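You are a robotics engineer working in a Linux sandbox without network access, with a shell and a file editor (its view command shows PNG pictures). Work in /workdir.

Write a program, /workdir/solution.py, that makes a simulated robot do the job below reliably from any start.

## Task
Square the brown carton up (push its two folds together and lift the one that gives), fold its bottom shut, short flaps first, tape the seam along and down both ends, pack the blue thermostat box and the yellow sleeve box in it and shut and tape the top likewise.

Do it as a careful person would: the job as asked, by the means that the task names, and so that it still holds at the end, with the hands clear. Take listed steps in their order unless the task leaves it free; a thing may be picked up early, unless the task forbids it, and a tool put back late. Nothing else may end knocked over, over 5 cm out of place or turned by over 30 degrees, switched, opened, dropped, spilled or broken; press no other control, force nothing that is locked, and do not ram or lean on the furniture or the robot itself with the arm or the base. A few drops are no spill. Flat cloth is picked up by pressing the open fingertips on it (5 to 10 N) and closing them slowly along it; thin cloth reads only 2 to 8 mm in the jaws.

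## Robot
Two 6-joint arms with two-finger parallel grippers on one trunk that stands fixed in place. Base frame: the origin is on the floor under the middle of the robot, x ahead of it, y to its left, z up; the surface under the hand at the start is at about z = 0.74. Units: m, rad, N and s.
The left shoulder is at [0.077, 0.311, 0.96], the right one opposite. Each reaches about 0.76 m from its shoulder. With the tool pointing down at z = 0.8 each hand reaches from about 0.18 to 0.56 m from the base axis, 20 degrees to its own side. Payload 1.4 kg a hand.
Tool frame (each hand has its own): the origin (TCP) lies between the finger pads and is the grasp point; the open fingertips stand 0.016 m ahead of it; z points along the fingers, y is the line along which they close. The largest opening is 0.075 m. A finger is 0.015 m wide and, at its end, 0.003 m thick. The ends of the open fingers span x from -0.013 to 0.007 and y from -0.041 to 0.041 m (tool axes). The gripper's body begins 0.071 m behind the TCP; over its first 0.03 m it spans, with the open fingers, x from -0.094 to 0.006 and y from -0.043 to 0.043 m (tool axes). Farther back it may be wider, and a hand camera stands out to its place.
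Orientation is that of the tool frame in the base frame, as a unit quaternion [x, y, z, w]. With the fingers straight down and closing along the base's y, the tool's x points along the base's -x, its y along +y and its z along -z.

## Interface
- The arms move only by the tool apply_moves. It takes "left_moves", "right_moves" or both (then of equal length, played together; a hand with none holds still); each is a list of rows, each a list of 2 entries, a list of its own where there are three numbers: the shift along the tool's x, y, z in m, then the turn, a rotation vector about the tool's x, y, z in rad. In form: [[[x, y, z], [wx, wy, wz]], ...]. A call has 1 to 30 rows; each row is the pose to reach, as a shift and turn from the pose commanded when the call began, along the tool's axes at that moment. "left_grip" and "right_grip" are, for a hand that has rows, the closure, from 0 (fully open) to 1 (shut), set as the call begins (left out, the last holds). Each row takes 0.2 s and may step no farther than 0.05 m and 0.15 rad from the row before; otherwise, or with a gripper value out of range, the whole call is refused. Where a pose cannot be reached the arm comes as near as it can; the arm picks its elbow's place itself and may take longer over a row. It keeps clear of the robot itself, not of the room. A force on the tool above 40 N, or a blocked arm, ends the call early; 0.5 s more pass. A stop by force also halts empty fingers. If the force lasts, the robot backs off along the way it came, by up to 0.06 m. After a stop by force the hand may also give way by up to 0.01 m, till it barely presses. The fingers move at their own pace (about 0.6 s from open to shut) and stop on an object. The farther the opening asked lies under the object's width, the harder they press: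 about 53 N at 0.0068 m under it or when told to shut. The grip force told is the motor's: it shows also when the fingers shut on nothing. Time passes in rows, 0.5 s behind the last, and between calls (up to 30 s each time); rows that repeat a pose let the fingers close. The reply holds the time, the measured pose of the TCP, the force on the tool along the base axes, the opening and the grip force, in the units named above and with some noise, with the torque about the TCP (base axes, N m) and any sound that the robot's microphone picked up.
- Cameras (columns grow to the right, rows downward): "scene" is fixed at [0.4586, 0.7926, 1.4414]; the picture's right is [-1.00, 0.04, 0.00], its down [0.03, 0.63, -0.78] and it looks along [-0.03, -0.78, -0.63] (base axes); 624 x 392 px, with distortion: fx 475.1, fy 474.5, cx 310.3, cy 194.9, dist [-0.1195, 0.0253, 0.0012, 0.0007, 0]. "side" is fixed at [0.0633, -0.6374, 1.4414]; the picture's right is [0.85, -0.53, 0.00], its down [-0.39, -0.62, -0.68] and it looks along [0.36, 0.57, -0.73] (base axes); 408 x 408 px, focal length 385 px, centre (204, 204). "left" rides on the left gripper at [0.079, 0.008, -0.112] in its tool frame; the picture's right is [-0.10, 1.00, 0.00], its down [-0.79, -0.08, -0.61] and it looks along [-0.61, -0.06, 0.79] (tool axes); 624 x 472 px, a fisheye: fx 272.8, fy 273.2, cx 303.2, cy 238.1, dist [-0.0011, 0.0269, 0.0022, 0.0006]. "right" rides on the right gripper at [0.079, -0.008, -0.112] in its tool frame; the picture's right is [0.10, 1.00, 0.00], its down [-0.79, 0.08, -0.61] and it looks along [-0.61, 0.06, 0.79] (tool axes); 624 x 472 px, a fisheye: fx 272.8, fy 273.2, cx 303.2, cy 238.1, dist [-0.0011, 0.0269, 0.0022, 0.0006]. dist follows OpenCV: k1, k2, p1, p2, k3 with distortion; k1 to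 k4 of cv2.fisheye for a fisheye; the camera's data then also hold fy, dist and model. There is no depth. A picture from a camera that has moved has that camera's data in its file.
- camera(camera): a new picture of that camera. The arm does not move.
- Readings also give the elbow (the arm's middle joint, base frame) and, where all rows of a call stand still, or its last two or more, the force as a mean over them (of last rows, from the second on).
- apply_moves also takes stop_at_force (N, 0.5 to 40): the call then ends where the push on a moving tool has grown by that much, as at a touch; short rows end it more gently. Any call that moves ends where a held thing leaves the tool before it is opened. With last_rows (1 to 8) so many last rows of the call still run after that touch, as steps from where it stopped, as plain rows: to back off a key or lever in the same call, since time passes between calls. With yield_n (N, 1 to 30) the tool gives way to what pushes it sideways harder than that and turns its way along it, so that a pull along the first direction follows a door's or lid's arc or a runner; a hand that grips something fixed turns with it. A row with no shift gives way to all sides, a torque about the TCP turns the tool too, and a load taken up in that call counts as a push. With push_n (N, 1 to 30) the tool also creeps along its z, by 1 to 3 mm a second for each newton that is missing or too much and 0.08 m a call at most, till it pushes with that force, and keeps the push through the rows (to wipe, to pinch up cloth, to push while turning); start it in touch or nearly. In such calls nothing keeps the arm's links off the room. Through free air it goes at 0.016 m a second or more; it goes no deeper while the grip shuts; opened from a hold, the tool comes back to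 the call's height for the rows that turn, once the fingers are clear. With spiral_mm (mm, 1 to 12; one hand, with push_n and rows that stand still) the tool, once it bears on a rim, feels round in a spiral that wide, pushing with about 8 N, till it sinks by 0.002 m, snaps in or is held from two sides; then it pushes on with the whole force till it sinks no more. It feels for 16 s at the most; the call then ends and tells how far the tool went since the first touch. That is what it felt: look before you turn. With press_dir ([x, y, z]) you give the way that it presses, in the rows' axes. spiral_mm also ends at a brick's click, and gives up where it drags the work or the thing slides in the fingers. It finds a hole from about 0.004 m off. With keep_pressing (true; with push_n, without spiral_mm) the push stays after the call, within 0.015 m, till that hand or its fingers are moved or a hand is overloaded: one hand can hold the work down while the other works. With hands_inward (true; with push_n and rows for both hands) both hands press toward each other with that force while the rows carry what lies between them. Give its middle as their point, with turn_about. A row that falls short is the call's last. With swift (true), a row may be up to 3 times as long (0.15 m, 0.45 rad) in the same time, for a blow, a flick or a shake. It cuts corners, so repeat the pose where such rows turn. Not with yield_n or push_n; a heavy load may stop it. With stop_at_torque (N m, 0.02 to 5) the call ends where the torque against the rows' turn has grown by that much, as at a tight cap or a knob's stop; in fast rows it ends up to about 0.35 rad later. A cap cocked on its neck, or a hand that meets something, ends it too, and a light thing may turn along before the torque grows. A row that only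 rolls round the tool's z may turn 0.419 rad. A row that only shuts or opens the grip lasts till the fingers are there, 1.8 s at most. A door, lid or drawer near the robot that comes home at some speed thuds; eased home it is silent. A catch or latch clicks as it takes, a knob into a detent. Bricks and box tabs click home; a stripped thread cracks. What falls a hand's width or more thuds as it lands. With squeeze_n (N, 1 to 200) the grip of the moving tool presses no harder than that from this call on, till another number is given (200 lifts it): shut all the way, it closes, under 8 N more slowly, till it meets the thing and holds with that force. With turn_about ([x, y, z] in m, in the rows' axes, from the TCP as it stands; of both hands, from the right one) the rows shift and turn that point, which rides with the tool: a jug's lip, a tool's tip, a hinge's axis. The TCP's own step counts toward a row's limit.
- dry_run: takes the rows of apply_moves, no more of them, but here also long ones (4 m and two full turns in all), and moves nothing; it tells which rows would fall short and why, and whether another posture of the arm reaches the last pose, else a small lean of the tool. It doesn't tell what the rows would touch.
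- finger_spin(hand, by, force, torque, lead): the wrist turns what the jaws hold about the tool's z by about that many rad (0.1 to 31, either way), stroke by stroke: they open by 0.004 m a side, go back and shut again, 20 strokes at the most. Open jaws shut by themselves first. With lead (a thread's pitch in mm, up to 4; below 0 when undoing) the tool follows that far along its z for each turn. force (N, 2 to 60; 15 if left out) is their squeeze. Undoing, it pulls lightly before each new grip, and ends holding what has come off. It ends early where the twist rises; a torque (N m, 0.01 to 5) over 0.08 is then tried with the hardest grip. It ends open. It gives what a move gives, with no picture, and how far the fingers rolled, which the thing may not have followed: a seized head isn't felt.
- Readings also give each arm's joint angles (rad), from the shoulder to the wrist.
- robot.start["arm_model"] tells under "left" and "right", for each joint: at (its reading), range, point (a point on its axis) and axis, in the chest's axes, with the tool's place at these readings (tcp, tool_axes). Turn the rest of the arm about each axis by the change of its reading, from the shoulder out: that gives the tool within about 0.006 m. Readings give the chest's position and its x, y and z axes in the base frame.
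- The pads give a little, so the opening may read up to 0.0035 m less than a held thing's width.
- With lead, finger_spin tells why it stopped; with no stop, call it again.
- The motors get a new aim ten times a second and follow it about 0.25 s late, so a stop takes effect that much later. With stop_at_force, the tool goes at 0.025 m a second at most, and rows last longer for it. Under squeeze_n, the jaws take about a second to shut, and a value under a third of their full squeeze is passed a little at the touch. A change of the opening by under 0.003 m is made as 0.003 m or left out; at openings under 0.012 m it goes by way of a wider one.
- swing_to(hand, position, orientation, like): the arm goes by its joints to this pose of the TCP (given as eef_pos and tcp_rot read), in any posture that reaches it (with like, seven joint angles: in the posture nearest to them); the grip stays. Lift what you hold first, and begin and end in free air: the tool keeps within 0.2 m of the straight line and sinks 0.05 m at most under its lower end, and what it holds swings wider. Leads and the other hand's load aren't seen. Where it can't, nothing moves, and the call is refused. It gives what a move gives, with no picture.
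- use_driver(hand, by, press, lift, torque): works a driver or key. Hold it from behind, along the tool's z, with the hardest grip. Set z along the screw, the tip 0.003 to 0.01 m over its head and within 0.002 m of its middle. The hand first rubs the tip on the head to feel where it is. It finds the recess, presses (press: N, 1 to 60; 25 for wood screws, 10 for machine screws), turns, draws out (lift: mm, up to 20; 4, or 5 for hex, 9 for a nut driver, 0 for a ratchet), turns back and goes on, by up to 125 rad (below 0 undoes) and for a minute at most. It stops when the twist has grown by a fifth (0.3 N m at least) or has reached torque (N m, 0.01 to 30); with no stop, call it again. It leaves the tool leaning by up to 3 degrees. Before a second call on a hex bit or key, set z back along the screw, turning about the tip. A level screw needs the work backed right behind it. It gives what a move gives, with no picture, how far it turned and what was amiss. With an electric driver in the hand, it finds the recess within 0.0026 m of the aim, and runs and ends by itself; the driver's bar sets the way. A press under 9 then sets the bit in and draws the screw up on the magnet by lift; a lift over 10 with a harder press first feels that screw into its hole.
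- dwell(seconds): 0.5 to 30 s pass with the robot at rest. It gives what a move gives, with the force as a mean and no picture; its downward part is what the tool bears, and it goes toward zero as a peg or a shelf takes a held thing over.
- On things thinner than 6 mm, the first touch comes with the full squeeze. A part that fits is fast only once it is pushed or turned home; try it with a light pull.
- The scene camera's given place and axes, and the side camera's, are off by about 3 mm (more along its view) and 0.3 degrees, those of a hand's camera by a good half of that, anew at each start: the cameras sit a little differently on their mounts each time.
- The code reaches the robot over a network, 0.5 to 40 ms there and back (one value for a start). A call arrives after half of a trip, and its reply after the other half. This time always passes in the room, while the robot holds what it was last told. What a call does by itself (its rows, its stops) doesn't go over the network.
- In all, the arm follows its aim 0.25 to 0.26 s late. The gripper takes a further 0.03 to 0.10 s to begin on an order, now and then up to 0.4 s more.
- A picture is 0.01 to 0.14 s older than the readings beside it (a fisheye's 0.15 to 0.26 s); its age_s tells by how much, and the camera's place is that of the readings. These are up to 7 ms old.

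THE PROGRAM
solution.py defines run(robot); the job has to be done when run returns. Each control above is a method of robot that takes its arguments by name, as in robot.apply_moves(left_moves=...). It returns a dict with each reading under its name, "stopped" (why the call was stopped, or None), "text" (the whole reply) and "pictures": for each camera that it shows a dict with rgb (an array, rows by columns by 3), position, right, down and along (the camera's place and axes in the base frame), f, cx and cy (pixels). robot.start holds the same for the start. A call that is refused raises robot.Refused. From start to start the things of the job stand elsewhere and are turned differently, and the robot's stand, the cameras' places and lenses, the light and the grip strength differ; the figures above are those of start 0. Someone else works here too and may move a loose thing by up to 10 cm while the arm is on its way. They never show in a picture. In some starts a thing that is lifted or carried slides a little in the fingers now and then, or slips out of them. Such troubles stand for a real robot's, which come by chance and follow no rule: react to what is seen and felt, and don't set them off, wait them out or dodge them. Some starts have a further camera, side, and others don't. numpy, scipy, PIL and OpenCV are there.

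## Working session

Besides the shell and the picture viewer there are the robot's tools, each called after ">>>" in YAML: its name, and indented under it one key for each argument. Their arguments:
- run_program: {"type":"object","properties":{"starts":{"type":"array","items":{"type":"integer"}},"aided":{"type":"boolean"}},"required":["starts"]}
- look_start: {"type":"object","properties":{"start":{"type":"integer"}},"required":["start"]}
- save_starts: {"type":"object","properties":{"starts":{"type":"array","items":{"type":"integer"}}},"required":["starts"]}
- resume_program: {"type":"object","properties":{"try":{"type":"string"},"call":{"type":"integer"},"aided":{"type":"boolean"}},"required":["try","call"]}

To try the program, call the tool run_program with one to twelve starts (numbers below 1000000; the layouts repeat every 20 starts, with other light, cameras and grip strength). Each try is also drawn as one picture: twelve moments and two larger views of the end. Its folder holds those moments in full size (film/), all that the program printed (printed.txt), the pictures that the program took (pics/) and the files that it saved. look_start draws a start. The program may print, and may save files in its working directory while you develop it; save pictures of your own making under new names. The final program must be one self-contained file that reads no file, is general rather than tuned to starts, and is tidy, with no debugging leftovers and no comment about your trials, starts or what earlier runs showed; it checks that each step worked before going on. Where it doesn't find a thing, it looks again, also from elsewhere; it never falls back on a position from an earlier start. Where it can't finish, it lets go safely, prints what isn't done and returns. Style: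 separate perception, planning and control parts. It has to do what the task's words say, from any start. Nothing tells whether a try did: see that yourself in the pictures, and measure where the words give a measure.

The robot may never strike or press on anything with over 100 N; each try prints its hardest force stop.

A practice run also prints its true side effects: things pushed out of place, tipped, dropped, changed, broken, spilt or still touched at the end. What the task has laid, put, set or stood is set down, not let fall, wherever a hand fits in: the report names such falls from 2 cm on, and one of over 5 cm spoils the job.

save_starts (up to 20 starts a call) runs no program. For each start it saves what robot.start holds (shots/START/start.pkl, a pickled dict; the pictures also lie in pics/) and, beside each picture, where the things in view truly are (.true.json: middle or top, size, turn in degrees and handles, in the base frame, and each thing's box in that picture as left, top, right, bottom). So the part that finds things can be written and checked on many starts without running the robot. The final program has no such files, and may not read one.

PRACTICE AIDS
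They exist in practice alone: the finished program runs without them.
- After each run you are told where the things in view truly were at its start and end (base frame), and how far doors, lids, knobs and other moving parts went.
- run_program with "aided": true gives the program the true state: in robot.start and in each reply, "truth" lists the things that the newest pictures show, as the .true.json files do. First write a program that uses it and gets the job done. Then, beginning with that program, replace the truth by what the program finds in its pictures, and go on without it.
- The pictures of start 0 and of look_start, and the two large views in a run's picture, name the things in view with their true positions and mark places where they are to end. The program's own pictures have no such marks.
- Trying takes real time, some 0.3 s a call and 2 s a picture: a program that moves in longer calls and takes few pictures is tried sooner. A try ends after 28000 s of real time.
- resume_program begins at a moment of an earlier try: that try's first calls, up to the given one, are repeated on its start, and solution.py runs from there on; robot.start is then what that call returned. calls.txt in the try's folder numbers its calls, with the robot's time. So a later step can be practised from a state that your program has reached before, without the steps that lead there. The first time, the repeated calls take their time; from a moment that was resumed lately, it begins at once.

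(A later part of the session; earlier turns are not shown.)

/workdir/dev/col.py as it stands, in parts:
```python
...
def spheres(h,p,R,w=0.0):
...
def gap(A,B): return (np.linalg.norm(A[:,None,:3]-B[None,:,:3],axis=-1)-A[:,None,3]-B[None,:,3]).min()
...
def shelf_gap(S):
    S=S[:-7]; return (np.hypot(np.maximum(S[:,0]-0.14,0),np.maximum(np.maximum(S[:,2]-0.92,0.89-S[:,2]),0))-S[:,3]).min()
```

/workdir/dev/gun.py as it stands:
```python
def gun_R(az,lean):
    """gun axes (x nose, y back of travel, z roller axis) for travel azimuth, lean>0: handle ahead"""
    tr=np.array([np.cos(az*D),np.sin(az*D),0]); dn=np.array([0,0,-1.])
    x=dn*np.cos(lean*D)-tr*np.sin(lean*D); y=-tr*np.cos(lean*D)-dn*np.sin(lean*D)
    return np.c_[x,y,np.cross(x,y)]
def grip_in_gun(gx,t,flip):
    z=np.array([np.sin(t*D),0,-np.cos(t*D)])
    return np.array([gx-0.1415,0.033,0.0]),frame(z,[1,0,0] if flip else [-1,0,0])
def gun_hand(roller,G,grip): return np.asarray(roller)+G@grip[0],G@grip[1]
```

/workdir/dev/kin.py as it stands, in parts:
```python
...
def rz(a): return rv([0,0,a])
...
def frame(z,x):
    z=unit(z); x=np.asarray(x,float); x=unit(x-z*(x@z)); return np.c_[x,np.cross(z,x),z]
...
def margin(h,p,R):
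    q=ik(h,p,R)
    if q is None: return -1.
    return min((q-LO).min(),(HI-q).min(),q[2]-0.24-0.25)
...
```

View /workdir/v/a.png

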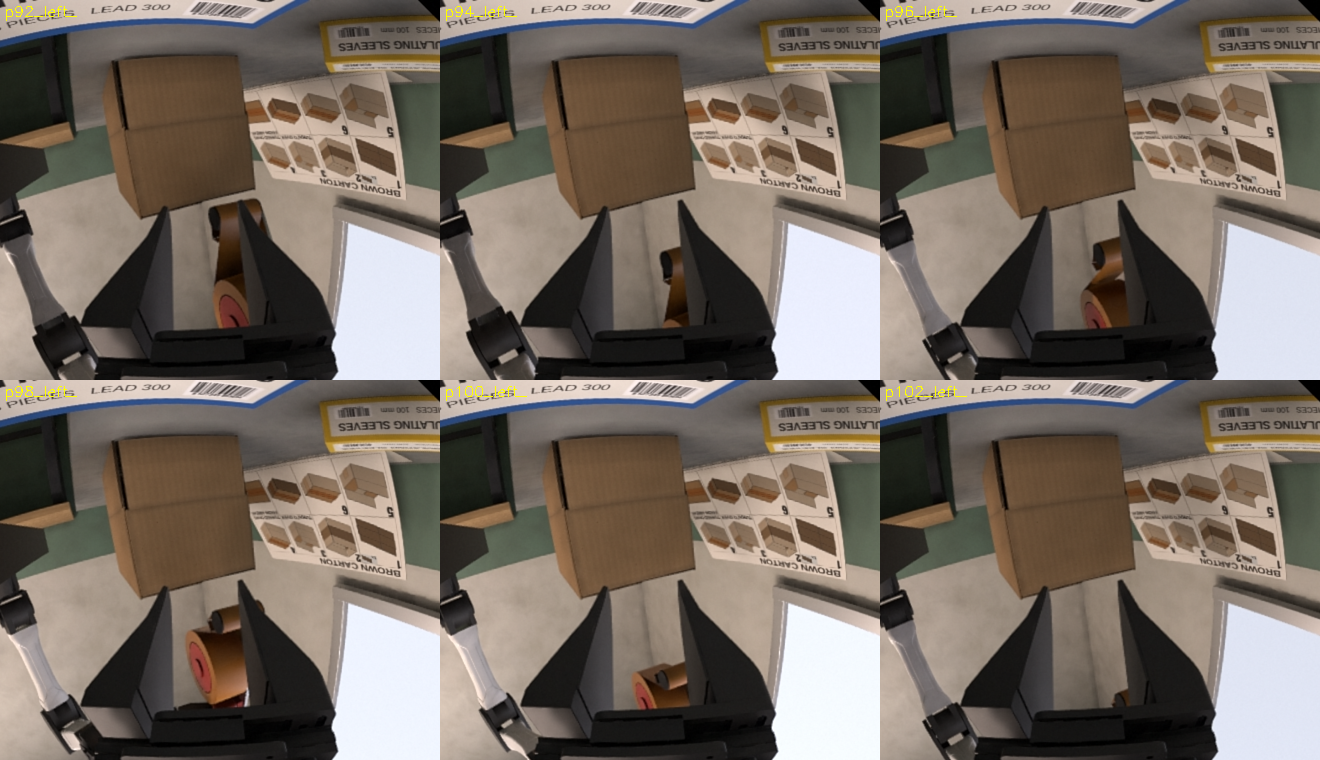

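```bash
cd /workdir/dev
cat >> gun.py <<'EOF'
def gun_spheres(roller,G):
    S=[(x,-.017,0,.018) for x in np.arange(-.14,-.02,.02)]+[(.035+.028*np.cos(a),.009+.028*np.sin(a),z,.026) for a in np.arange(0,6.2,.78) for z in (-.008,.008)]+[(x,y,z,.014) for x,y in ((.1415,-.05),(.12,-.035),(.10,-.035)) for z in (-.02,0,.02)]
    S=np.array(S); S[:,:3]=roller+(S[:,:3]-[.1415,-.05,0])@G.T; return S
EOF
cat > t.py <<'EOF'
exec(open('kin.py').read()); exec(open('col.py').read()); exec(open('gun.py').read())
import itertools,sys
def tip(P,R): return (np.asarray(P,float)-R@[0.0,0,0.016],R)
def dirv(az,el): return np.array([np.cos(az*D)*np.cos(el*D),np.sin(az*D)*np.cos(el*D),-np.sin(el*D)])
for xc,yc in ((.38,-.05),(.38,-.12),(.38,-.19),(.42,-.08),(.42,-.16)):
  for yaw in (15,30,45,60):
    for t in (0,20):
      out=''
      for zr in (.9165,.841):
        Y=rz(yaw*D); W=lambda x,y,z: np.array([xc,yc,zr])+Y@[x,y,z]; gr=grip_in_gun(-.062,t,True)
        def G(y,z,l):
            Q=gun_R(90+yaw,l); P=gun_hand(W(0,y,z),Q,gr); return P,np.vstack([spheres('right',*P,.022),gun_spheres(W(0,y,z),Q)])
        A=[G(-.14,-.05,5),G(-.11,.03,5),G(-.03,.015,0)]; B=[G(0.03,.015,20),G(.11,.025,42),G(.12,-.05,42),G(.16,-.04,42)]
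        m=min(margin('right',*P) for P,_ in A+B); sh=min(shelf_gap(S[:len(S)-len(gun_spheres(W(0,0,0),np.eye(3)))]) for _,S in A+B)
        best=(-9,)
        if m>0:
          for a,e,y in itertools.product(range(-150,-19,20),(20,35,50,65),(0.0,0.06)):
            P=tip(W(.055,y,.003),frame(dirv(a,e),[0,0,-1])); ml=margin('left',*P)
            if ml<0.08: continue
            S=spheres('left',*P); g=min(gap(S,T) for _,T in B)
            if g>best[0]: best=(g,a,e,y)
        out+=' | m %.2f sh %.2f gap %s'%(m,sh,np.round(best,3))
      print(xc,yc,yaw,t,out)
EOF
python3 t.py
```

```text
0.38 -0.05 15 0  | m 0.39 sh 0.09 gap [ -0.03 -90.    20.     0.06] | m 0.22 sh 0.04 gap [  -0.008 -110.      50.       0.06 ]
0.38 -0.05 15 20  | m -1.00 sh 0.09 gap [-9] | m 0.17 sh 0.04 gap [ -0.034 -90.     35.      0.06 ]
0.38 -0.05 30 0  | m 0.55 sh 0.06 gap [ -0.005 -90.     20.      0.06 ] | m 0.38 sh 0.01 gap [   0.01 -110.     35.      0.06]
0.38 -0.05 30 20  | m 0.39 sh 0.08 gap [ -0.007 -90.     20.      0.06 ] | m 0.39 sh 0.01 gap [ -0.005 -90.     20.      0.06 ]
0.38 -0.05 45 0  | m 0.66 sh 0.06 gap [  0.033 -90.     20.      0.06 ] | m 0.30 sh -0.01 gap [   0.033 -110.      20.       0.06 ]
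0.38 -0.05 45 20  | m 0.52 sh 0.08 gap [  0.033 -90.     20.      0.06 ] | m 0.52 sh 0.00 gap [   0.033 -110.      20.       0.06 ]
0.38 -0.05 60 0  | m 0.39 sh 0.05 gap [  0.033 -90.     20.      0.06 ] | m 0.19 sh -0.01 gap [  0.033 -90.     20.      0.06 ]
0.38 -0.05 60 20  | m 0.67 sh 0.08 gap [  0.033 -90.     20.      0.06 ] | m 0.53 sh 0.00 gap [  0.033 -90.     20.      0.06 ]
0.38 -0.12 15 0  | m 0.42 sh 0.09 gap [  -0.021 -110.      20.       0.06 ] | m 0.19 sh 0.04 gap [ -0.019 -90.     50.      0.06 ]
0.38 -0.12 15 20  | m 0.31 sh 0.09 gap [  -0.029 -110.      35.       0.06 ] | m 0.31 sh 0.04 gap [ -0.021 -90.     20.      0.06 ]
0.38 -0.12 30 0  | m 0.56 sh 0.06 gap [   0.022 -110.      20.       0.06 ] | m 0.31 sh 0.01 gap [   0.033 -110.      20.       0.06 ]
0.38 -0.12 30 20  | m 0.40 sh 0.08 gap [   0.022 -110.      20.       0.06 ] | m 0.40 sh 0.01 gap [   0.031 -110.      20.       0.06 ]
0.38 -0.12 45 0  | m 0.43 sh 0.06 gap [   0.033 -110.      20.       0.06 ] | m 0.20 sh -0.01 gap [   0.033 -110.      20.       0.06 ]
0.38 -0.12 45 20  | m 0.51 sh 0.08 gap [   0.033 -110.      20.       0.06 ] | m 0.51 sh 0.00 gap [   0.033 -110.      20.       0.06 ]
0.38 -0.12 60 0  | m 0.20 sh 0.05 gap [  0.033 -90.     20.      0.06 ] | m -0.01 sh -0.01 gap [-9]
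0.38 -0.12 60 20  | m 0.53 sh 0.08 gap [  0.033 -90.     20.      0.06 ] | m 0.29 sh 0.00 gap [  0.033 -90.     20.      0.06 ]
0.38 -0.19 15 0  | m 0.45 sh 0.09 gap [ -0.019 -90.     35.      0.06 ] | m 0.24 sh 0.04 gap [   0.002 -110.      20.       0.06 ]
0.38 -0.19 15 20  | m 0.33 sh 0.09 gap [ -0.019 -90.     35.      0.06 ] | m 0.33 sh 0.04 gap [   0.002 -110.      20.       0.06 ]
0.38 -0.19 30 0  | m 0.46 sh 0.06 gap [   0.034 -110.      20.       0.06 ] | m 0.21 sh 0.01 gap [   0.034 -110.      20.       0.06 ]
0.38 -0.19 30 20  | m 0.41 sh 0.08 gap [   0.034 -110.      20.       0.06 ] | m 0.41 sh 0.01 gap [   0.034 -110.      20.       0.06 ]
0.38 -0.19 45 0  | m 0.22 sh 0.06 gap [   0.033 -110.      20.       0.06 ] | m 0.03 sh -0.01 gap [   0.033 -110.      20.       0.06 ]
0.38 -0.19 45 20  | m 0.50 sh 0.08 gap [   0.033 -110.      20.       0.06 ] | m 0.35 sh 0.00 gap [   0.033 -110.      20.       0.06 ]
0.38 -0.19 60 0  | m 0.11 sh 0.05 gap [  0.033 -90.     20.      0.06 ] | m -0.19 sh -0.01 gap [-9]
0.38 -0.19 60 20  | m 0.41 sh 0.08 gap [  0.033 -90.     20.      0.06 ] | m 0.12 sh 0.00 gap [  0.033 -90.     20.      0.06 ]
0.42 -0.08 15 0  | m 0.48 sh 0.12 gap [ -0.035 -50.     65.      0.06 ] | m 0.33 sh 0.05 gap [ -0.019 -90.     50.      0.06 ]
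0.42 -0.08 15 20  | m 0.24 sh 0.12 gap [ -0.041 -90.     20.      0.06 ] | m 0.35 sh 0.08 gap [ -0.032 -50.     65.      0.06 ]
0.42 -0.08 30 0  | m 0.65 sh 0.09 gap [  -0.009 -110.      35.       0.06 ] | m 0.40 sh 0.04 gap [   0.006 -110.      20.       0.06 ]
0.42 -0.08 30 20  | m 0.47 sh 0.10 gap [ -0.012 -90.     20.      0.06 ] | m 0.47 sh 0.03 gap [ -0.   -90.    20.     0.06]
0.42 -0.08 45 0  | m 0.59 sh 0.07 gap [   0.033 -110.      20.       0.06 ] | m 0.26 sh 0.02 gap [   0.033 -110.      20.       0.06 ]
0.42 -0.08 45 20  | m 0.62 sh 0.09 gap [   0.033 -110.      20.       0.06 ] | m 0.62 sh 0.01 gap [   0.033 -110.      20.       0.06 ]
0.42 -0.08 60 0  | m 0.32 sh 0.06 gap [  0.033 -90.     20.      0.06 ] | m 0.16 sh 0.01 gap [  0.033 -90.     20.      0.06 ]
0.42 -0.08 60 20  | m 0.62 sh 0.08 gap [  0.033 -90.     20.      0.06 ] | m 0.41 sh 0.01 gap [  0.033 -90.     20.      0.06 ]
0.42 -0.16 15 0  | m 0.53 sh 0.12 gap [ -0.027 -90.     35.      0.06 ] | m 0.34 sh 0.04 gap [  -0.015 -110.      20.       0.06 ]
0.42 -0.16 15 20  | m 0.38 sh 0.12 gap [ -0.034 -90.     35.      0.06 ] | m 0.38 sh 0.08 gap [  -0.015 -110.      20.       0.06 ]
0.42 -0.16 30 0  | m 0.60 sh 0.09 gap [   0.013 -110.      20.       0.06 ] | m 0.26 sh 0.04 gap [   0.034 -110.      20.       0.06 ]
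0.42 -0.16 30 20  | m 0.50 sh 0.10 gap [   0.013 -110.      20.       0.06 ] | m 0.50 sh 0.03 gap [   0.034 -110.      20.       0.06 ]
0.42 -0.16 45 0  | m 0.32 sh 0.07 gap [   0.033 -110.      20.       0.06 ] | m 0.17 sh 0.02 gap [   0.033 -110.      20.       0.06 ]
0.42 -0.16 45 20  | m 0.63 sh 0.09 gap [   0.033 -110.      20.       0.06 ] | m 0.45 sh 0.01 gap [   0.033 -110.      20.       0.06 ]
0.42 -0.16 60 0  | m 0.14 sh 0.06 gap [  0.033 -90.     20.      0.06 ] | m -0.11 sh 0.01 gap [-9]
0.42 -0.16 60 20  | m 0.43 sh 0.08 gap [  0.033 -90.     20.      0.06 ] | m 0.17 sh 0.01 gap [  0.033 -90.     20.      0.06 ]
```

```bash
cd /workdir; ls dev runs | head -120
```

```text
dev:
cam.py
col.py
crop.sh
ctl.py
exp1.py
exp10.py
exp11.py
exp12.py
exp13.py
exp14.py
exp15.py
exp2.py
exp3.py
exp4.py
exp5.py
exp5b.py
exp6.py
exp7.py
exp8.py
exp9.py
gun.py
kin.py
lg.sh
mk.sh
mock.py
mont.py
rec.py
show.sh
t.py

runs:
002_start6
003_start10
004_start19
005_start19
006_start19
007_start19
008_start19
009_start19
010_start19
011_start19
012_start19
013_start19
014_start19
015_start19
016_start19
017_start19
018_start19
019_start19
020_start19
021_start19
022_start19
023_start19
024_start19
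025_start19
026_start19
027_start19
028_start19
029_start19
030_start19
031_start19
032_start19
```

```bash
cd /workdir/dev; cat kin.py ctl.py gun.py col.py cam.py rec.py mk.sh lg.sh show.sh crop.sh
```

```text
import numpy as np
from scipy.spatial.transform import Rotation as Rot
np.set_printoptions(precision=4,suppress=True,linewidth=160)
D=np.pi/180
def rv(v): return Rot.from_rotvec(v).as_matrix()
def rx(a): return rv([a,0,0])
def ry(a): return rv([0,a,0])
def rz(a): return rv([0,0,a])
def logR(R): return Rot.from_matrix(R).as_rotvec()
def unit(v):
    v=np.asarray(v,float); return v/np.linalg.norm(v)
DOWN=np.diag([-1.,1,-1])
def frame(z,x):
    z=unit(z); x=np.asarray(x,float); x=unit(x-z*(x@z)); return np.c_[x,np.cross(z,x),z]
LO=np.array([-2.58309,-1.53589,0.03491,-1.53589,0.03491,-2.05949]); HI=np.array([3.01942,2.05949,3.05433,1.53589,3.10669,2.05949])
SG={'left':-1.,'right':1.}
def base(h): return np.array([0.06,-0.3*SG[h],0.96])
def chain(h,q):
    """q: six joints. Returns points (shoulder, elbow, wrist pitch, wrist centre, tcp), R, axes"""
    s=SG[h]; R=rz(s*q[0]); p1=base(h)+R@[0.02,0,0]; ax=[np.array([0,0,s]),R[:,1],R[:,1],R[:,1]]
    R=R@ry(q[1]); p2=p1+R@[0,0,0.264]
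    R=R@ry(q[2]-np.pi/2); p3=p2+R@[0.245,0,0.06]
    R=R@ry(q[3]-np.pi/2); p4=p3+R@[0,0,-0.074]; ax.append(-s*R[:,0])
    R=R@rx(-s*(q[4]-np.pi/2)); ax.append(-s*R[:,2]); R=R@rz(-s*q[5])
    p5=p4+R@[-0.044,0,-0.1663]
    return np.array([p1,p2,p3,p4,p5]),R@DOWN,np.array(ax)
def fk(h,q):
    P,R,_=chain(h,q); return P[-1],R
def ik(h,p,R):
    """elbow up; returns q or None (no limit check)"""
    s=SG[h]; W=np.asarray(p)-R@[0.044,0,0.1663]-base(h)
    a=np.arctan2(W[1],W[0]); M=rz(-a)@R@DOWN
    # M = ry(phi) rx(b) rz(c)
    phi,b,c=Rot.from_matrix(M).as_euler('YXZ')
    w=np.array([np.hypot(W[0],W[1])-0.02+0.074*np.sin(phi),W[2]+0.074*np.cos(phi)])
    L1,L2=0.264,np.hypot(0.245,0.06); d=np.linalg.norm(w)
    cs=(d*d-L1*L1-L2*L2)/(2*L1*L2)
    if abs(cs)>1: return None
    e=np.arccos(cs); q2=np.arctan2(w[0],w[1])-np.arctan2(L2*np.sin(e),L1+L2*np.cos(e))
    q3=e+np.arctan2(0.06,0.245)
    return np.array([s*a,q2,q3,phi-q2-q3+np.pi,np.pi/2-s*b,-s*c])
def margin(h,p,R):
    q=ik(h,p,R)
    if q is None: return -1.
    return min((q-LO).min(),(HI-q).min(),q[2]-0.24-0.25)
def q6(r,h):
    a=r[h+'_joint angles']; return np.array(a[:2]+a[3:]) if isinstance(a,list) else np.r_[a[:2],a[3:]]
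def pose(r,h): return np.array(r[h+'_eef_pos'],float),Rot.from_quat(r[h+'_tcp_rot']).as_matrix()
KJ=np.array([120,120,120,13,13,10.])
def jac(h,q):
    P,R,ax=chain(h,q); o=np.array([base(h),P[0],P[1],P[2],P[3],P[3]])
    return np.r_[np.cross(ax,P[-1]-o).T,ax.T]
def loaded(h,P,*loads):
    """pose to command so that the tool rests at P while it exerts the forces (F, at point)"""
    q=ik(h,*P)
    if q is None: return P
    w=sum(np.r_[F,np.cross(np.asarray(at)-P[0],F)] for F,at in loads)
    return fk(h,q+jac(h,q).T@w/KJ)
import json,pickle,sys,os,cv2
LOGF=open('log.txt','w'); MOCK=False
def log(*a):
    print(*a,file=LOGF,flush=True)
def path_rows(p0,R0,way,step=0.04,turn=0.12):
    out=[]; pa,Ra=p0,R0
    for pb,Rb in way:
        pb=np.asarray(pb,float); w=logR(Ra.T@Rb)
        n=int(max(1,np.ceil(np.linalg.norm(pb-pa)/step),np.ceil(np.linalg.norm(w)/turn)))
        for k in range(1,n+1): out.append((pa+(pb-pa)*k/n,Ra@rv(w*k/n)))
        pa,Ra=pb,Rb
    return out
class Bot:
    def __init__(s,robot):
        s.r=robot; s.last=robot.start; s.n=0
        if 'left_eef_pos' not in s.last: s.last=robot.dwell(seconds=0.5)
        s.cmd={h:pose(s.last,h) for h in SG}; s.truth={}; s.w={h:0.075 for h in SG}
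    def play(s,poses,grips={},**k):
        n=max(len(v) for v in poses.values())
        for h in poses:
            poses[h]=list(poses[h])+[poses[h][-1]]*(n-len(poses[h]))
            m=min(margin(h,*x) for x in poses[h])
            if m<0.0:
                bad=[x for x in poses[h] if margin(h,*x)<0][0]; log('LOW MARGIN',h,m,bad[0],ik(h,*bad))
                if not MOCK: raise SystemExit('margin')
        if MOCK:
            g=[gap(*[spheres(h,*(poses[h][i] if h in poses else s.cmd[h]),s.w[h]) for h in SG]) for i in range(n)]
            if min(g)<0.01: log('ARM GAP',REC.k+1,round(min(g),3),int(np.argmin(g)),n)
        for h,g in grips.items():
            if g is not None: s.w[h]=0.075*(1-g)
        for i in range(0,n,30):
            a={}
            for h,ps in poses.items():
                p0,R0=s.cmd[h]
                a[h+'_moves']=[[(R0.T@(p-p0)).tolist(),logR(R0.T@R).tolist()] for p,R in ps[i:i+30]]
                if h in grips and grips[h] is not None: a[h+'_grip']=grips[h]
            r=s.r.apply_moves(**a,**k); s.last=r
            for h,ps in poses.items():
                s.cmd[h]=ps[i:i+30][-1]; pm,Rm=pose(r,h)
                log(' %s [%d] t=%.1f'%(h[0],REC.k,r['clock']),'p',pm,'err',np.round((pm-s.cmd[h][0])*1000,1),np.round(logR(Rm@s.cmd[h][1].T)/D,1),'F',r[h+'_wrist_force'],'w',r[h+'_gripper_width'])
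                if 'out of reach' in r['text'] and not r['stopped']: r['stopped']='reach'
                if r['stopped'] or 'push_n' in k or 'yield_n' in k: s.cmd[h]=(pm,Rm)
            extra=[l for l in r['text'].split('\n') if not l.startswith(('clock','left_','right_','chest','left joints','right joints'))]
            if extra: log('   TEXT',str(extra)[:150])
            if r['stopped']: break
        return r
    def go(s,h,*way,grip=None,step=0.04,turn=0.12,hold=0,**k):
        ps=path_rows(*s.cmd[h],way,step,turn); return s.play({h:ps+[ps[-1]]*hold},{h:grip},**k)
    def both(s,left,right,lg=None,rg=None,step=0.04,turn=0.12,**k):
        return s.play({'left':path_rows(*s.cmd['left'],left,step,turn),'right':path_rows(*s.cmd['right'],right,step,turn)},{'left':lg,'right':rg},**k)
    def grip(s,h,g,n=4,**k): return s.play({h:[s.cmd[h]]*n},{h:g},**k)
    def swing(s,h,p,R):
        q=ik(h,p,R)
        r=s.r.swing_to(hand=h,position=list(map(float,p)),orientation=Rot.from_matrix(R).as_quat().tolist(),like=[q[0],q[1],0.,*q[2:]]); s.last=r
        s.cmd[h]=(np.array(p,float),R); pm,Rm=pose(r,h)
        log(' swing',h,'err',np.round((pm-p)*1000,1),np.round(logR(Rm@R.T)/D,1),r['stopped'])
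        if r['stopped']: s.cmd[h]=(pm,Rm)
        return r
    def cam(s,c,tag=''):
        r=s.r.camera(camera=c); p=r['pictures'][c]; s.n+=1
        for t in r.get('truth',[]): s.truth[t['name'].replace('brown carton ','')]=t
        nm='p%02d_%s_%s'%(s.n,c,tag)
        cv2.imwrite(nm+'.png',p['rgb'][:,:,::-1])
        pickle.dump(dict(pic=p,truth=r.get('truth'),last={k:v for k,v in s.last.items() if k not in('pictures','truth')}),open(nm+'.pkl','wb'))
        return p
    def tell(s,tag=''):
        for t in s.last.get('truth',[]): s.truth[t['name'].replace('brown carton ','')]=t
        T=s.truth; c=T.get('brown carton',{})
        log('# [%d]'%REC.k,tag,'carton',c.get('centre'),c.get('yaw'),c.get('tilt'),'|',' '.join('%s=%.0f'%(''.join(w[0] for w in k.split()),v['now']) for k,v in sorted(T.items()) if 'now' in v))

def cam_dir(u,v):
    th=np.hypot(u,v); d=np.array([u,v,0])*np.sinc(th/np.pi)+[0,0,np.cos(th)]
    return np.c_[[0,1,0],[-.79,0,-.61],[-.61,0,.79]]@d
def view_pose(h,c,target,zmin=0.76):
    """tool pose with the camera at c that has the target in the upper part of the picture"""
    c=np.array(c,float); al=unit(np.array(target)-c); best=(-9,)
    for u in (-.5,-.25,0,.25,.5):
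      for v in (-.55,-.4,-.25):
        for a in np.arange(0,360,10)*D:
            R=frame(al,np.cross(al,[.1,.2,1]))@rz(a)@frame(cam_dir(u,v),[1,0,0]).T
            p=c-R@[0.079,0,-0.112]
            if min(p[2]+0.016*R[2,2]-0.045*abs(R[2,1]),(p+R@[-.094,0,-.071])[2]-0.06*abs(R[2,1]))<zmin: continue
            m=min(margin(h,p,R),0.2)-0.05*abs(u)
            if m>best[0]: best=(m,p,R)
    log('view',best[0]); return best[1:]
def jway(h,A,B,n=None):
    qa,qb=ik(h,*A),ik(h,*B); n=n or int(max(2,np.abs(qb-qa).max()/0.1))
    return [fk(h,qa+(qb-qa)*k/n) for k in range(1,n+1)]
def dirv(az,el): return np.array([np.cos(az*D)*np.cos(el*D),np.sin(az*D)*np.cos(el*D),-np.sin(el*D)])
def tip(P,R): return (np.asarray(P,float)-R@[0.0,0,0.016],R)
def best(h,cands):
    c=max(cands,key=lambda c:min(margin(h,*x) for x in c)); log('best',min(margin(h,*x) for x in c)); return c
def up(P,dz): return (P[0]+[0,0,dz],P[1])
def track(b,goal,off,gain=0.8,lim=0.05,**k):
    """one closed-loop step: goal {hand:(p,R)}, off {hand:[dp,dw]} is updated"""
    ps={}
    for h,(p,R) in goal.items():
        o=off.setdefault(h,[np.zeros(3),np.zeros(3)])
        ps[h]=path_rows(*b.cmd[h],[(p+o[0],rv(o[1])@R)],0.01,0.06)
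    r=b.play(ps,**k)
    for h,(p,R) in goal.items():
        pm,Rm=pose(r,h); o=off[h]; o[0]+=gain*(p-pm); o[1]+=0.5*gain*logR(R@Rm.T)
        o[0]*=min(1,lim/(np.linalg.norm(o[0])+1e-9))
    return r
def fake(): return MOCK and (not RESUME or REC.k>RESUME[1])
def gun_R(az,lean):
    """gun axes (x nose, y back of travel, z roller axis) for travel azimuth, lean>0: handle ahead"""
    tr=np.array([np.cos(az*D),np.sin(az*D),0]); dn=np.array([0,0,-1.])
    x=dn*np.cos(lean*D)-tr*np.sin(lean*D); y=-tr*np.cos(lean*D)-dn*np.sin(lean*D)
    return np.c_[x,y,np.cross(x,y)]
def grip_in_gun(gx,t,flip):
    z=np.array([np.sin(t*D),0,-np.cos(t*D)])
    return np.array([gx-0.1415,0.033,0.0]),frame(z,[1,0,0] if flip else [-1,0,0])
def gun_hand(roller,G,grip): return np.asarray(roller)+G@grip[0],G@grip[1]
def gun_spheres(roller,G):
    S=[(x,-.017,0,.018) for x in np.arange(-.14,-.02,.02)]+[(.035+.028*np.cos(a),.009+.028*np.sin(a),z,.026) for a in np.arange(0,6.2,.78) for z in (-.008,.008)]+[(x,y,z,.014) for x,y in ((.1415,-.05),(.12,-.035),(.10,-.035)) for z in (-.02,0,.02)]
    S=np.array(S); S[:,:3]=roller+(S[:,:3]-[.1415,-.05,0])@G.T; return S
def _hand():
    S=[]
    for z in (0.008,-0.01,-0.03,-0.05):
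        f=(0.016-z)/0.087; r=0.006+0.012*f
        for x in np.linspace(0.006-r*0.7,-0.013-0.081*f+r,1+int(4*f+0.5)): S.append((x,1,z,r))
    F=np.array(S)
    B=[(x,y,z,0.02) for x in (-0.074,-0.044,-0.014) for y in (-0.03,0,0.03) for z in (-0.091,)]
    B+=[(-0.044,0,z,0.033) for z in (-0.125,-0.15,-0.175)]+[(0.079,0,-0.112,0.015),(0.055,0,-0.125,0.008),(0.03,0,-0.135,0.008),(0.005,0,-0.145,0.008)]
    return F,np.array(B)
FING,BODY=_hand()
def spheres(h,p,R,w=0.0):
    out=[]
    for s in (1,-1):
        F=FING.copy(); F[:,1]=s*np.minimum(w/2+F[:,3]*0.5,0.045-F[:,3]*0.5); out.append(F)
    T=np.vstack(out+[BODY]); T[:,:3]=p+T[:,:3]@R.T
    q=ik(h,p,R)
    if q is None: return T
    P,_,_=chain(h,q); A=[]
    for a,b,n,r in ((P[3],P[2],3,0.037),(P[2],P[1],7,0.037),(P[1],P[0],7,0.042)):
        A+=[(*(a+(b-a)*t),r) for t in np.linspace(0,1,n)]
    return np.vstack([T,A])
def gap(A,B): return (np.linalg.norm(A[:,None,:3]-B[None,:,:3],axis=-1)-A[:,None,3]-B[None,:,3]).min()
def panel_gap(S,o,u,v):
    d=S[:,:3]-o; a=np.clip(d@u/(u@u),0,1); b=np.clip(d@v/(v@v),0,1)
    return np.linalg.norm(d-a[:,None]*u-b[:,None]*v,axis=1)-S[:,3]
def shelf_gap(S):
    S=S[:-7]; return (np.hypot(np.maximum(S[:,0]-0.14,0),np.maximum(np.maximum(S[:,2]-0.92,0.89-S[:,2]),0))-S[:,3]).min()
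import cv2
def cam_axes(pic): return np.array([pic['right'],pic['down'],pic['along']],float)
def project(pic,P):
    c=(np.asarray(P,float)-pic['position'])@cam_axes(pic).T
    k=pic.get('dist'); model=pic.get('model')
    if model=='fisheye':
        r=np.hypot(c[...,0],c[...,1])+1e-12; t=np.arctan2(r,c[...,2]); t2=t*t
        s=t*(1+t2*(k[0]+t2*(k[1]+t2*(k[2]+t2*k[3]))))/r; x,y=c[...,0]*s,c[...,1]*s
    else:
        z=np.maximum(c[...,2],1e-3); x,y=c[...,0]/z,c[...,1]/z
        if k is not None:
            r2=np.minimum(x*x+y*y,1.2); g=1+r2*(k[0]+r2*(k[1]+r2*k[4]))
            x,y=x*g+2*k[2]*x*y+k[3]*(r2+2*x*x),y*g+k[2]*(r2+2*y*y)+2*k[3]*x*y
    return np.stack([pic['cx']+pic['f']*x,pic['cy']+pic.get('fy',pic['f'])*y],-1)
def rays(pic,uv):
    uv=np.asarray(uv,float); x=(uv[...,0]-pic['cx'])/pic['f']; y=(uv[...,1]-pic['cy'])/pic.get('fy',pic['f']); k=pic.get('dist')
    if pic.get('model')=='fisheye':
        d=np.hypot(x,y)+1e-12; t=d.copy()
        for _ in range(8): t2=t*t; t=d/(1+t2*(k[0]+t2*(k[1]+t2*(k[2]+t2*k[3]))))
        c=np.stack([x/d*np.sin(t),y/d*np.sin(t),np.cos(t)],-1)
    else:
        a,b=x,y
        if k is not None:
            for _ in range(10):
                r2=a*a+b*b; g=1+r2*(k[0]+r2*(k[1]+r2*k[4]))
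                a,b=(x-2*k[2]*a*b-k[3]*(r2+2*a*a))/g,(y-k[2]*(r2+2*b*b)-2*k[3]*a*b)/g
        c=np.stack([a,b,np.ones_like(a)],-1); c/=np.linalg.norm(c,axis=-1,keepdims=True)
    return c@cam_axes(pic)
def on_plane(pic,uv,z):
    d=rays(pic,uv); return pic['position']+d*((z-pic['position'][2])/d[...,2])[...,None]
def topview(pic,z,x0,x1,y0,y1,res):
    X,Y=np.meshgrid(np.arange(x1,x0,-res),np.arange(y1,y0,-res),indexing='ij')
    uv=project(pic,np.stack([X,Y,np.full_like(X,z)],-1)).astype(np.float32)
    return cv2.remap(pic['rgb'],uv[...,0],uv[...,1],cv2.INTER_LINEAR)

import pickle as _pk, os as _os, zlib as _z
class _Rec:
    """practice only: records replies, replays them up to the resumed call"""
    def __init__(s,robot):
        s._r=robot; s.Refused=robot.Refused; s.k=0; _os.makedirs('rec',exist_ok=True)
        if RESUME:
            s.start=s._load(0)[2]
        else:
            s.start=robot.start; s._save(0,('start',{},robot.start))
    def _save(s,k,x): open('rec/%04d.pkl'%k,'wb').write(_pk.dumps(x))
    def _load(s,k):
        f='/workdir/runs/%s/rec/%04d.pkl'%(RESUME[0],k)
        try: _os.link(f,'rec/%04d.pkl'%k)
        except OSError: open('rec/%04d.pkl'%k,'wb').write(open(f,'rb').read())
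        return _pk.load(open(f,'rb'))
    def __getattr__(s,name):
        def call(**a):
            s.k+=1
            if RESUME and s.k<=RESUME[1]:
                n,a0,r=s._load(s.k)
                if n!=name: raise SystemExit('replay mismatch at %d: %s %s'%(s.k,n,name))
                for key in a:
                    if key.endswith('_moves') and (key not in a0 or np.abs(np.array(a[key][-1])-np.array(a0[key][-1])).max()>2e-3):
                        print('replay differs at',s.k,key)
                if s.k==RESUME[1]: log('======== live from call',s.k)
                if isinstance(r,str): raise s.Refused(r)
                return r
            try: r=getattr(s._r,name)(**a)
            except s.Refused as e:
                s._save(s.k,(name,a,str(e))); raise
            s._save(s.k,(name,a,r)); return r
        return call
_run=run
def run(robot):
    global REC
    REC=_Rec(robot)
    try: _run(REC)
    except SystemExit as e: print('exit:',e)
#!/bin/bash
# mk.sh exp.py [try call]
cd /workdir/dev
( cat kin.py col.py ctl.py gun.py $1; if [ -n "$2" ]; then echo "RESUME=('$2',$3)"; else echo "RESUME=None"; fi; cat rec.py ) > ../solution.py
#!/bin/bash
R=$(ls -d /workdir/runs/* | tail -1); echo $R; date; if grep -q "======== live" $R/log.txt; then sed -n '/======== live/,$p' $R/log.txt; else cat $R/log.txt; fi | grep -E "${1:-.}" | cut -c1-200; tail -5 $R/printed.txt | cut -c1-300
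#!/bin/bash
# show.sh cols scale pattern...   (last run)
R=$(ls -d /workdir/runs/* | tail -1); c=$1; s=$2; shift; shift
F=""; for p in "$@"; do F="$F $(ls $R/$p*.png)"; done
python3 /workdir/dev/mont.py $c $s $F
#!/bin/bash
# crop.sh cols scale x0 y0 x1 y1 prefixes
R=$(ls -d /workdir/runs/* | tail -1)
python3 - "$R" "$@" <<'PY'
import sys,glob,cv2,numpy as np
R=sys.argv[1]; c=int(sys.argv[2]); s=float(sys.argv[3]); x0,y0,x1,y1=map(int,sys.argv[4:8])
ims=[]
for p in sys.argv[8:]:
    for f in sorted(glob.glob(f'{R}/{p}*.png')):
        im=cv2.resize(cv2.imread(f)[y0:y1,x0:x1],None,fx=s,fy=s,interpolation=cv2.INTER_CUBIC); cv2.putText(im,f.split('/')[-1][:-4],(4,16),0,.5,(0,255,255),1); ims.append(im)
while len(ims)%c: ims.append(ims[0]*0)
cv2.imwrite('/workdir/v/a.png',np.vstack([np.hstack(ims[i:i+c]) for i in range(0,len(ims),c)]))
PY
```

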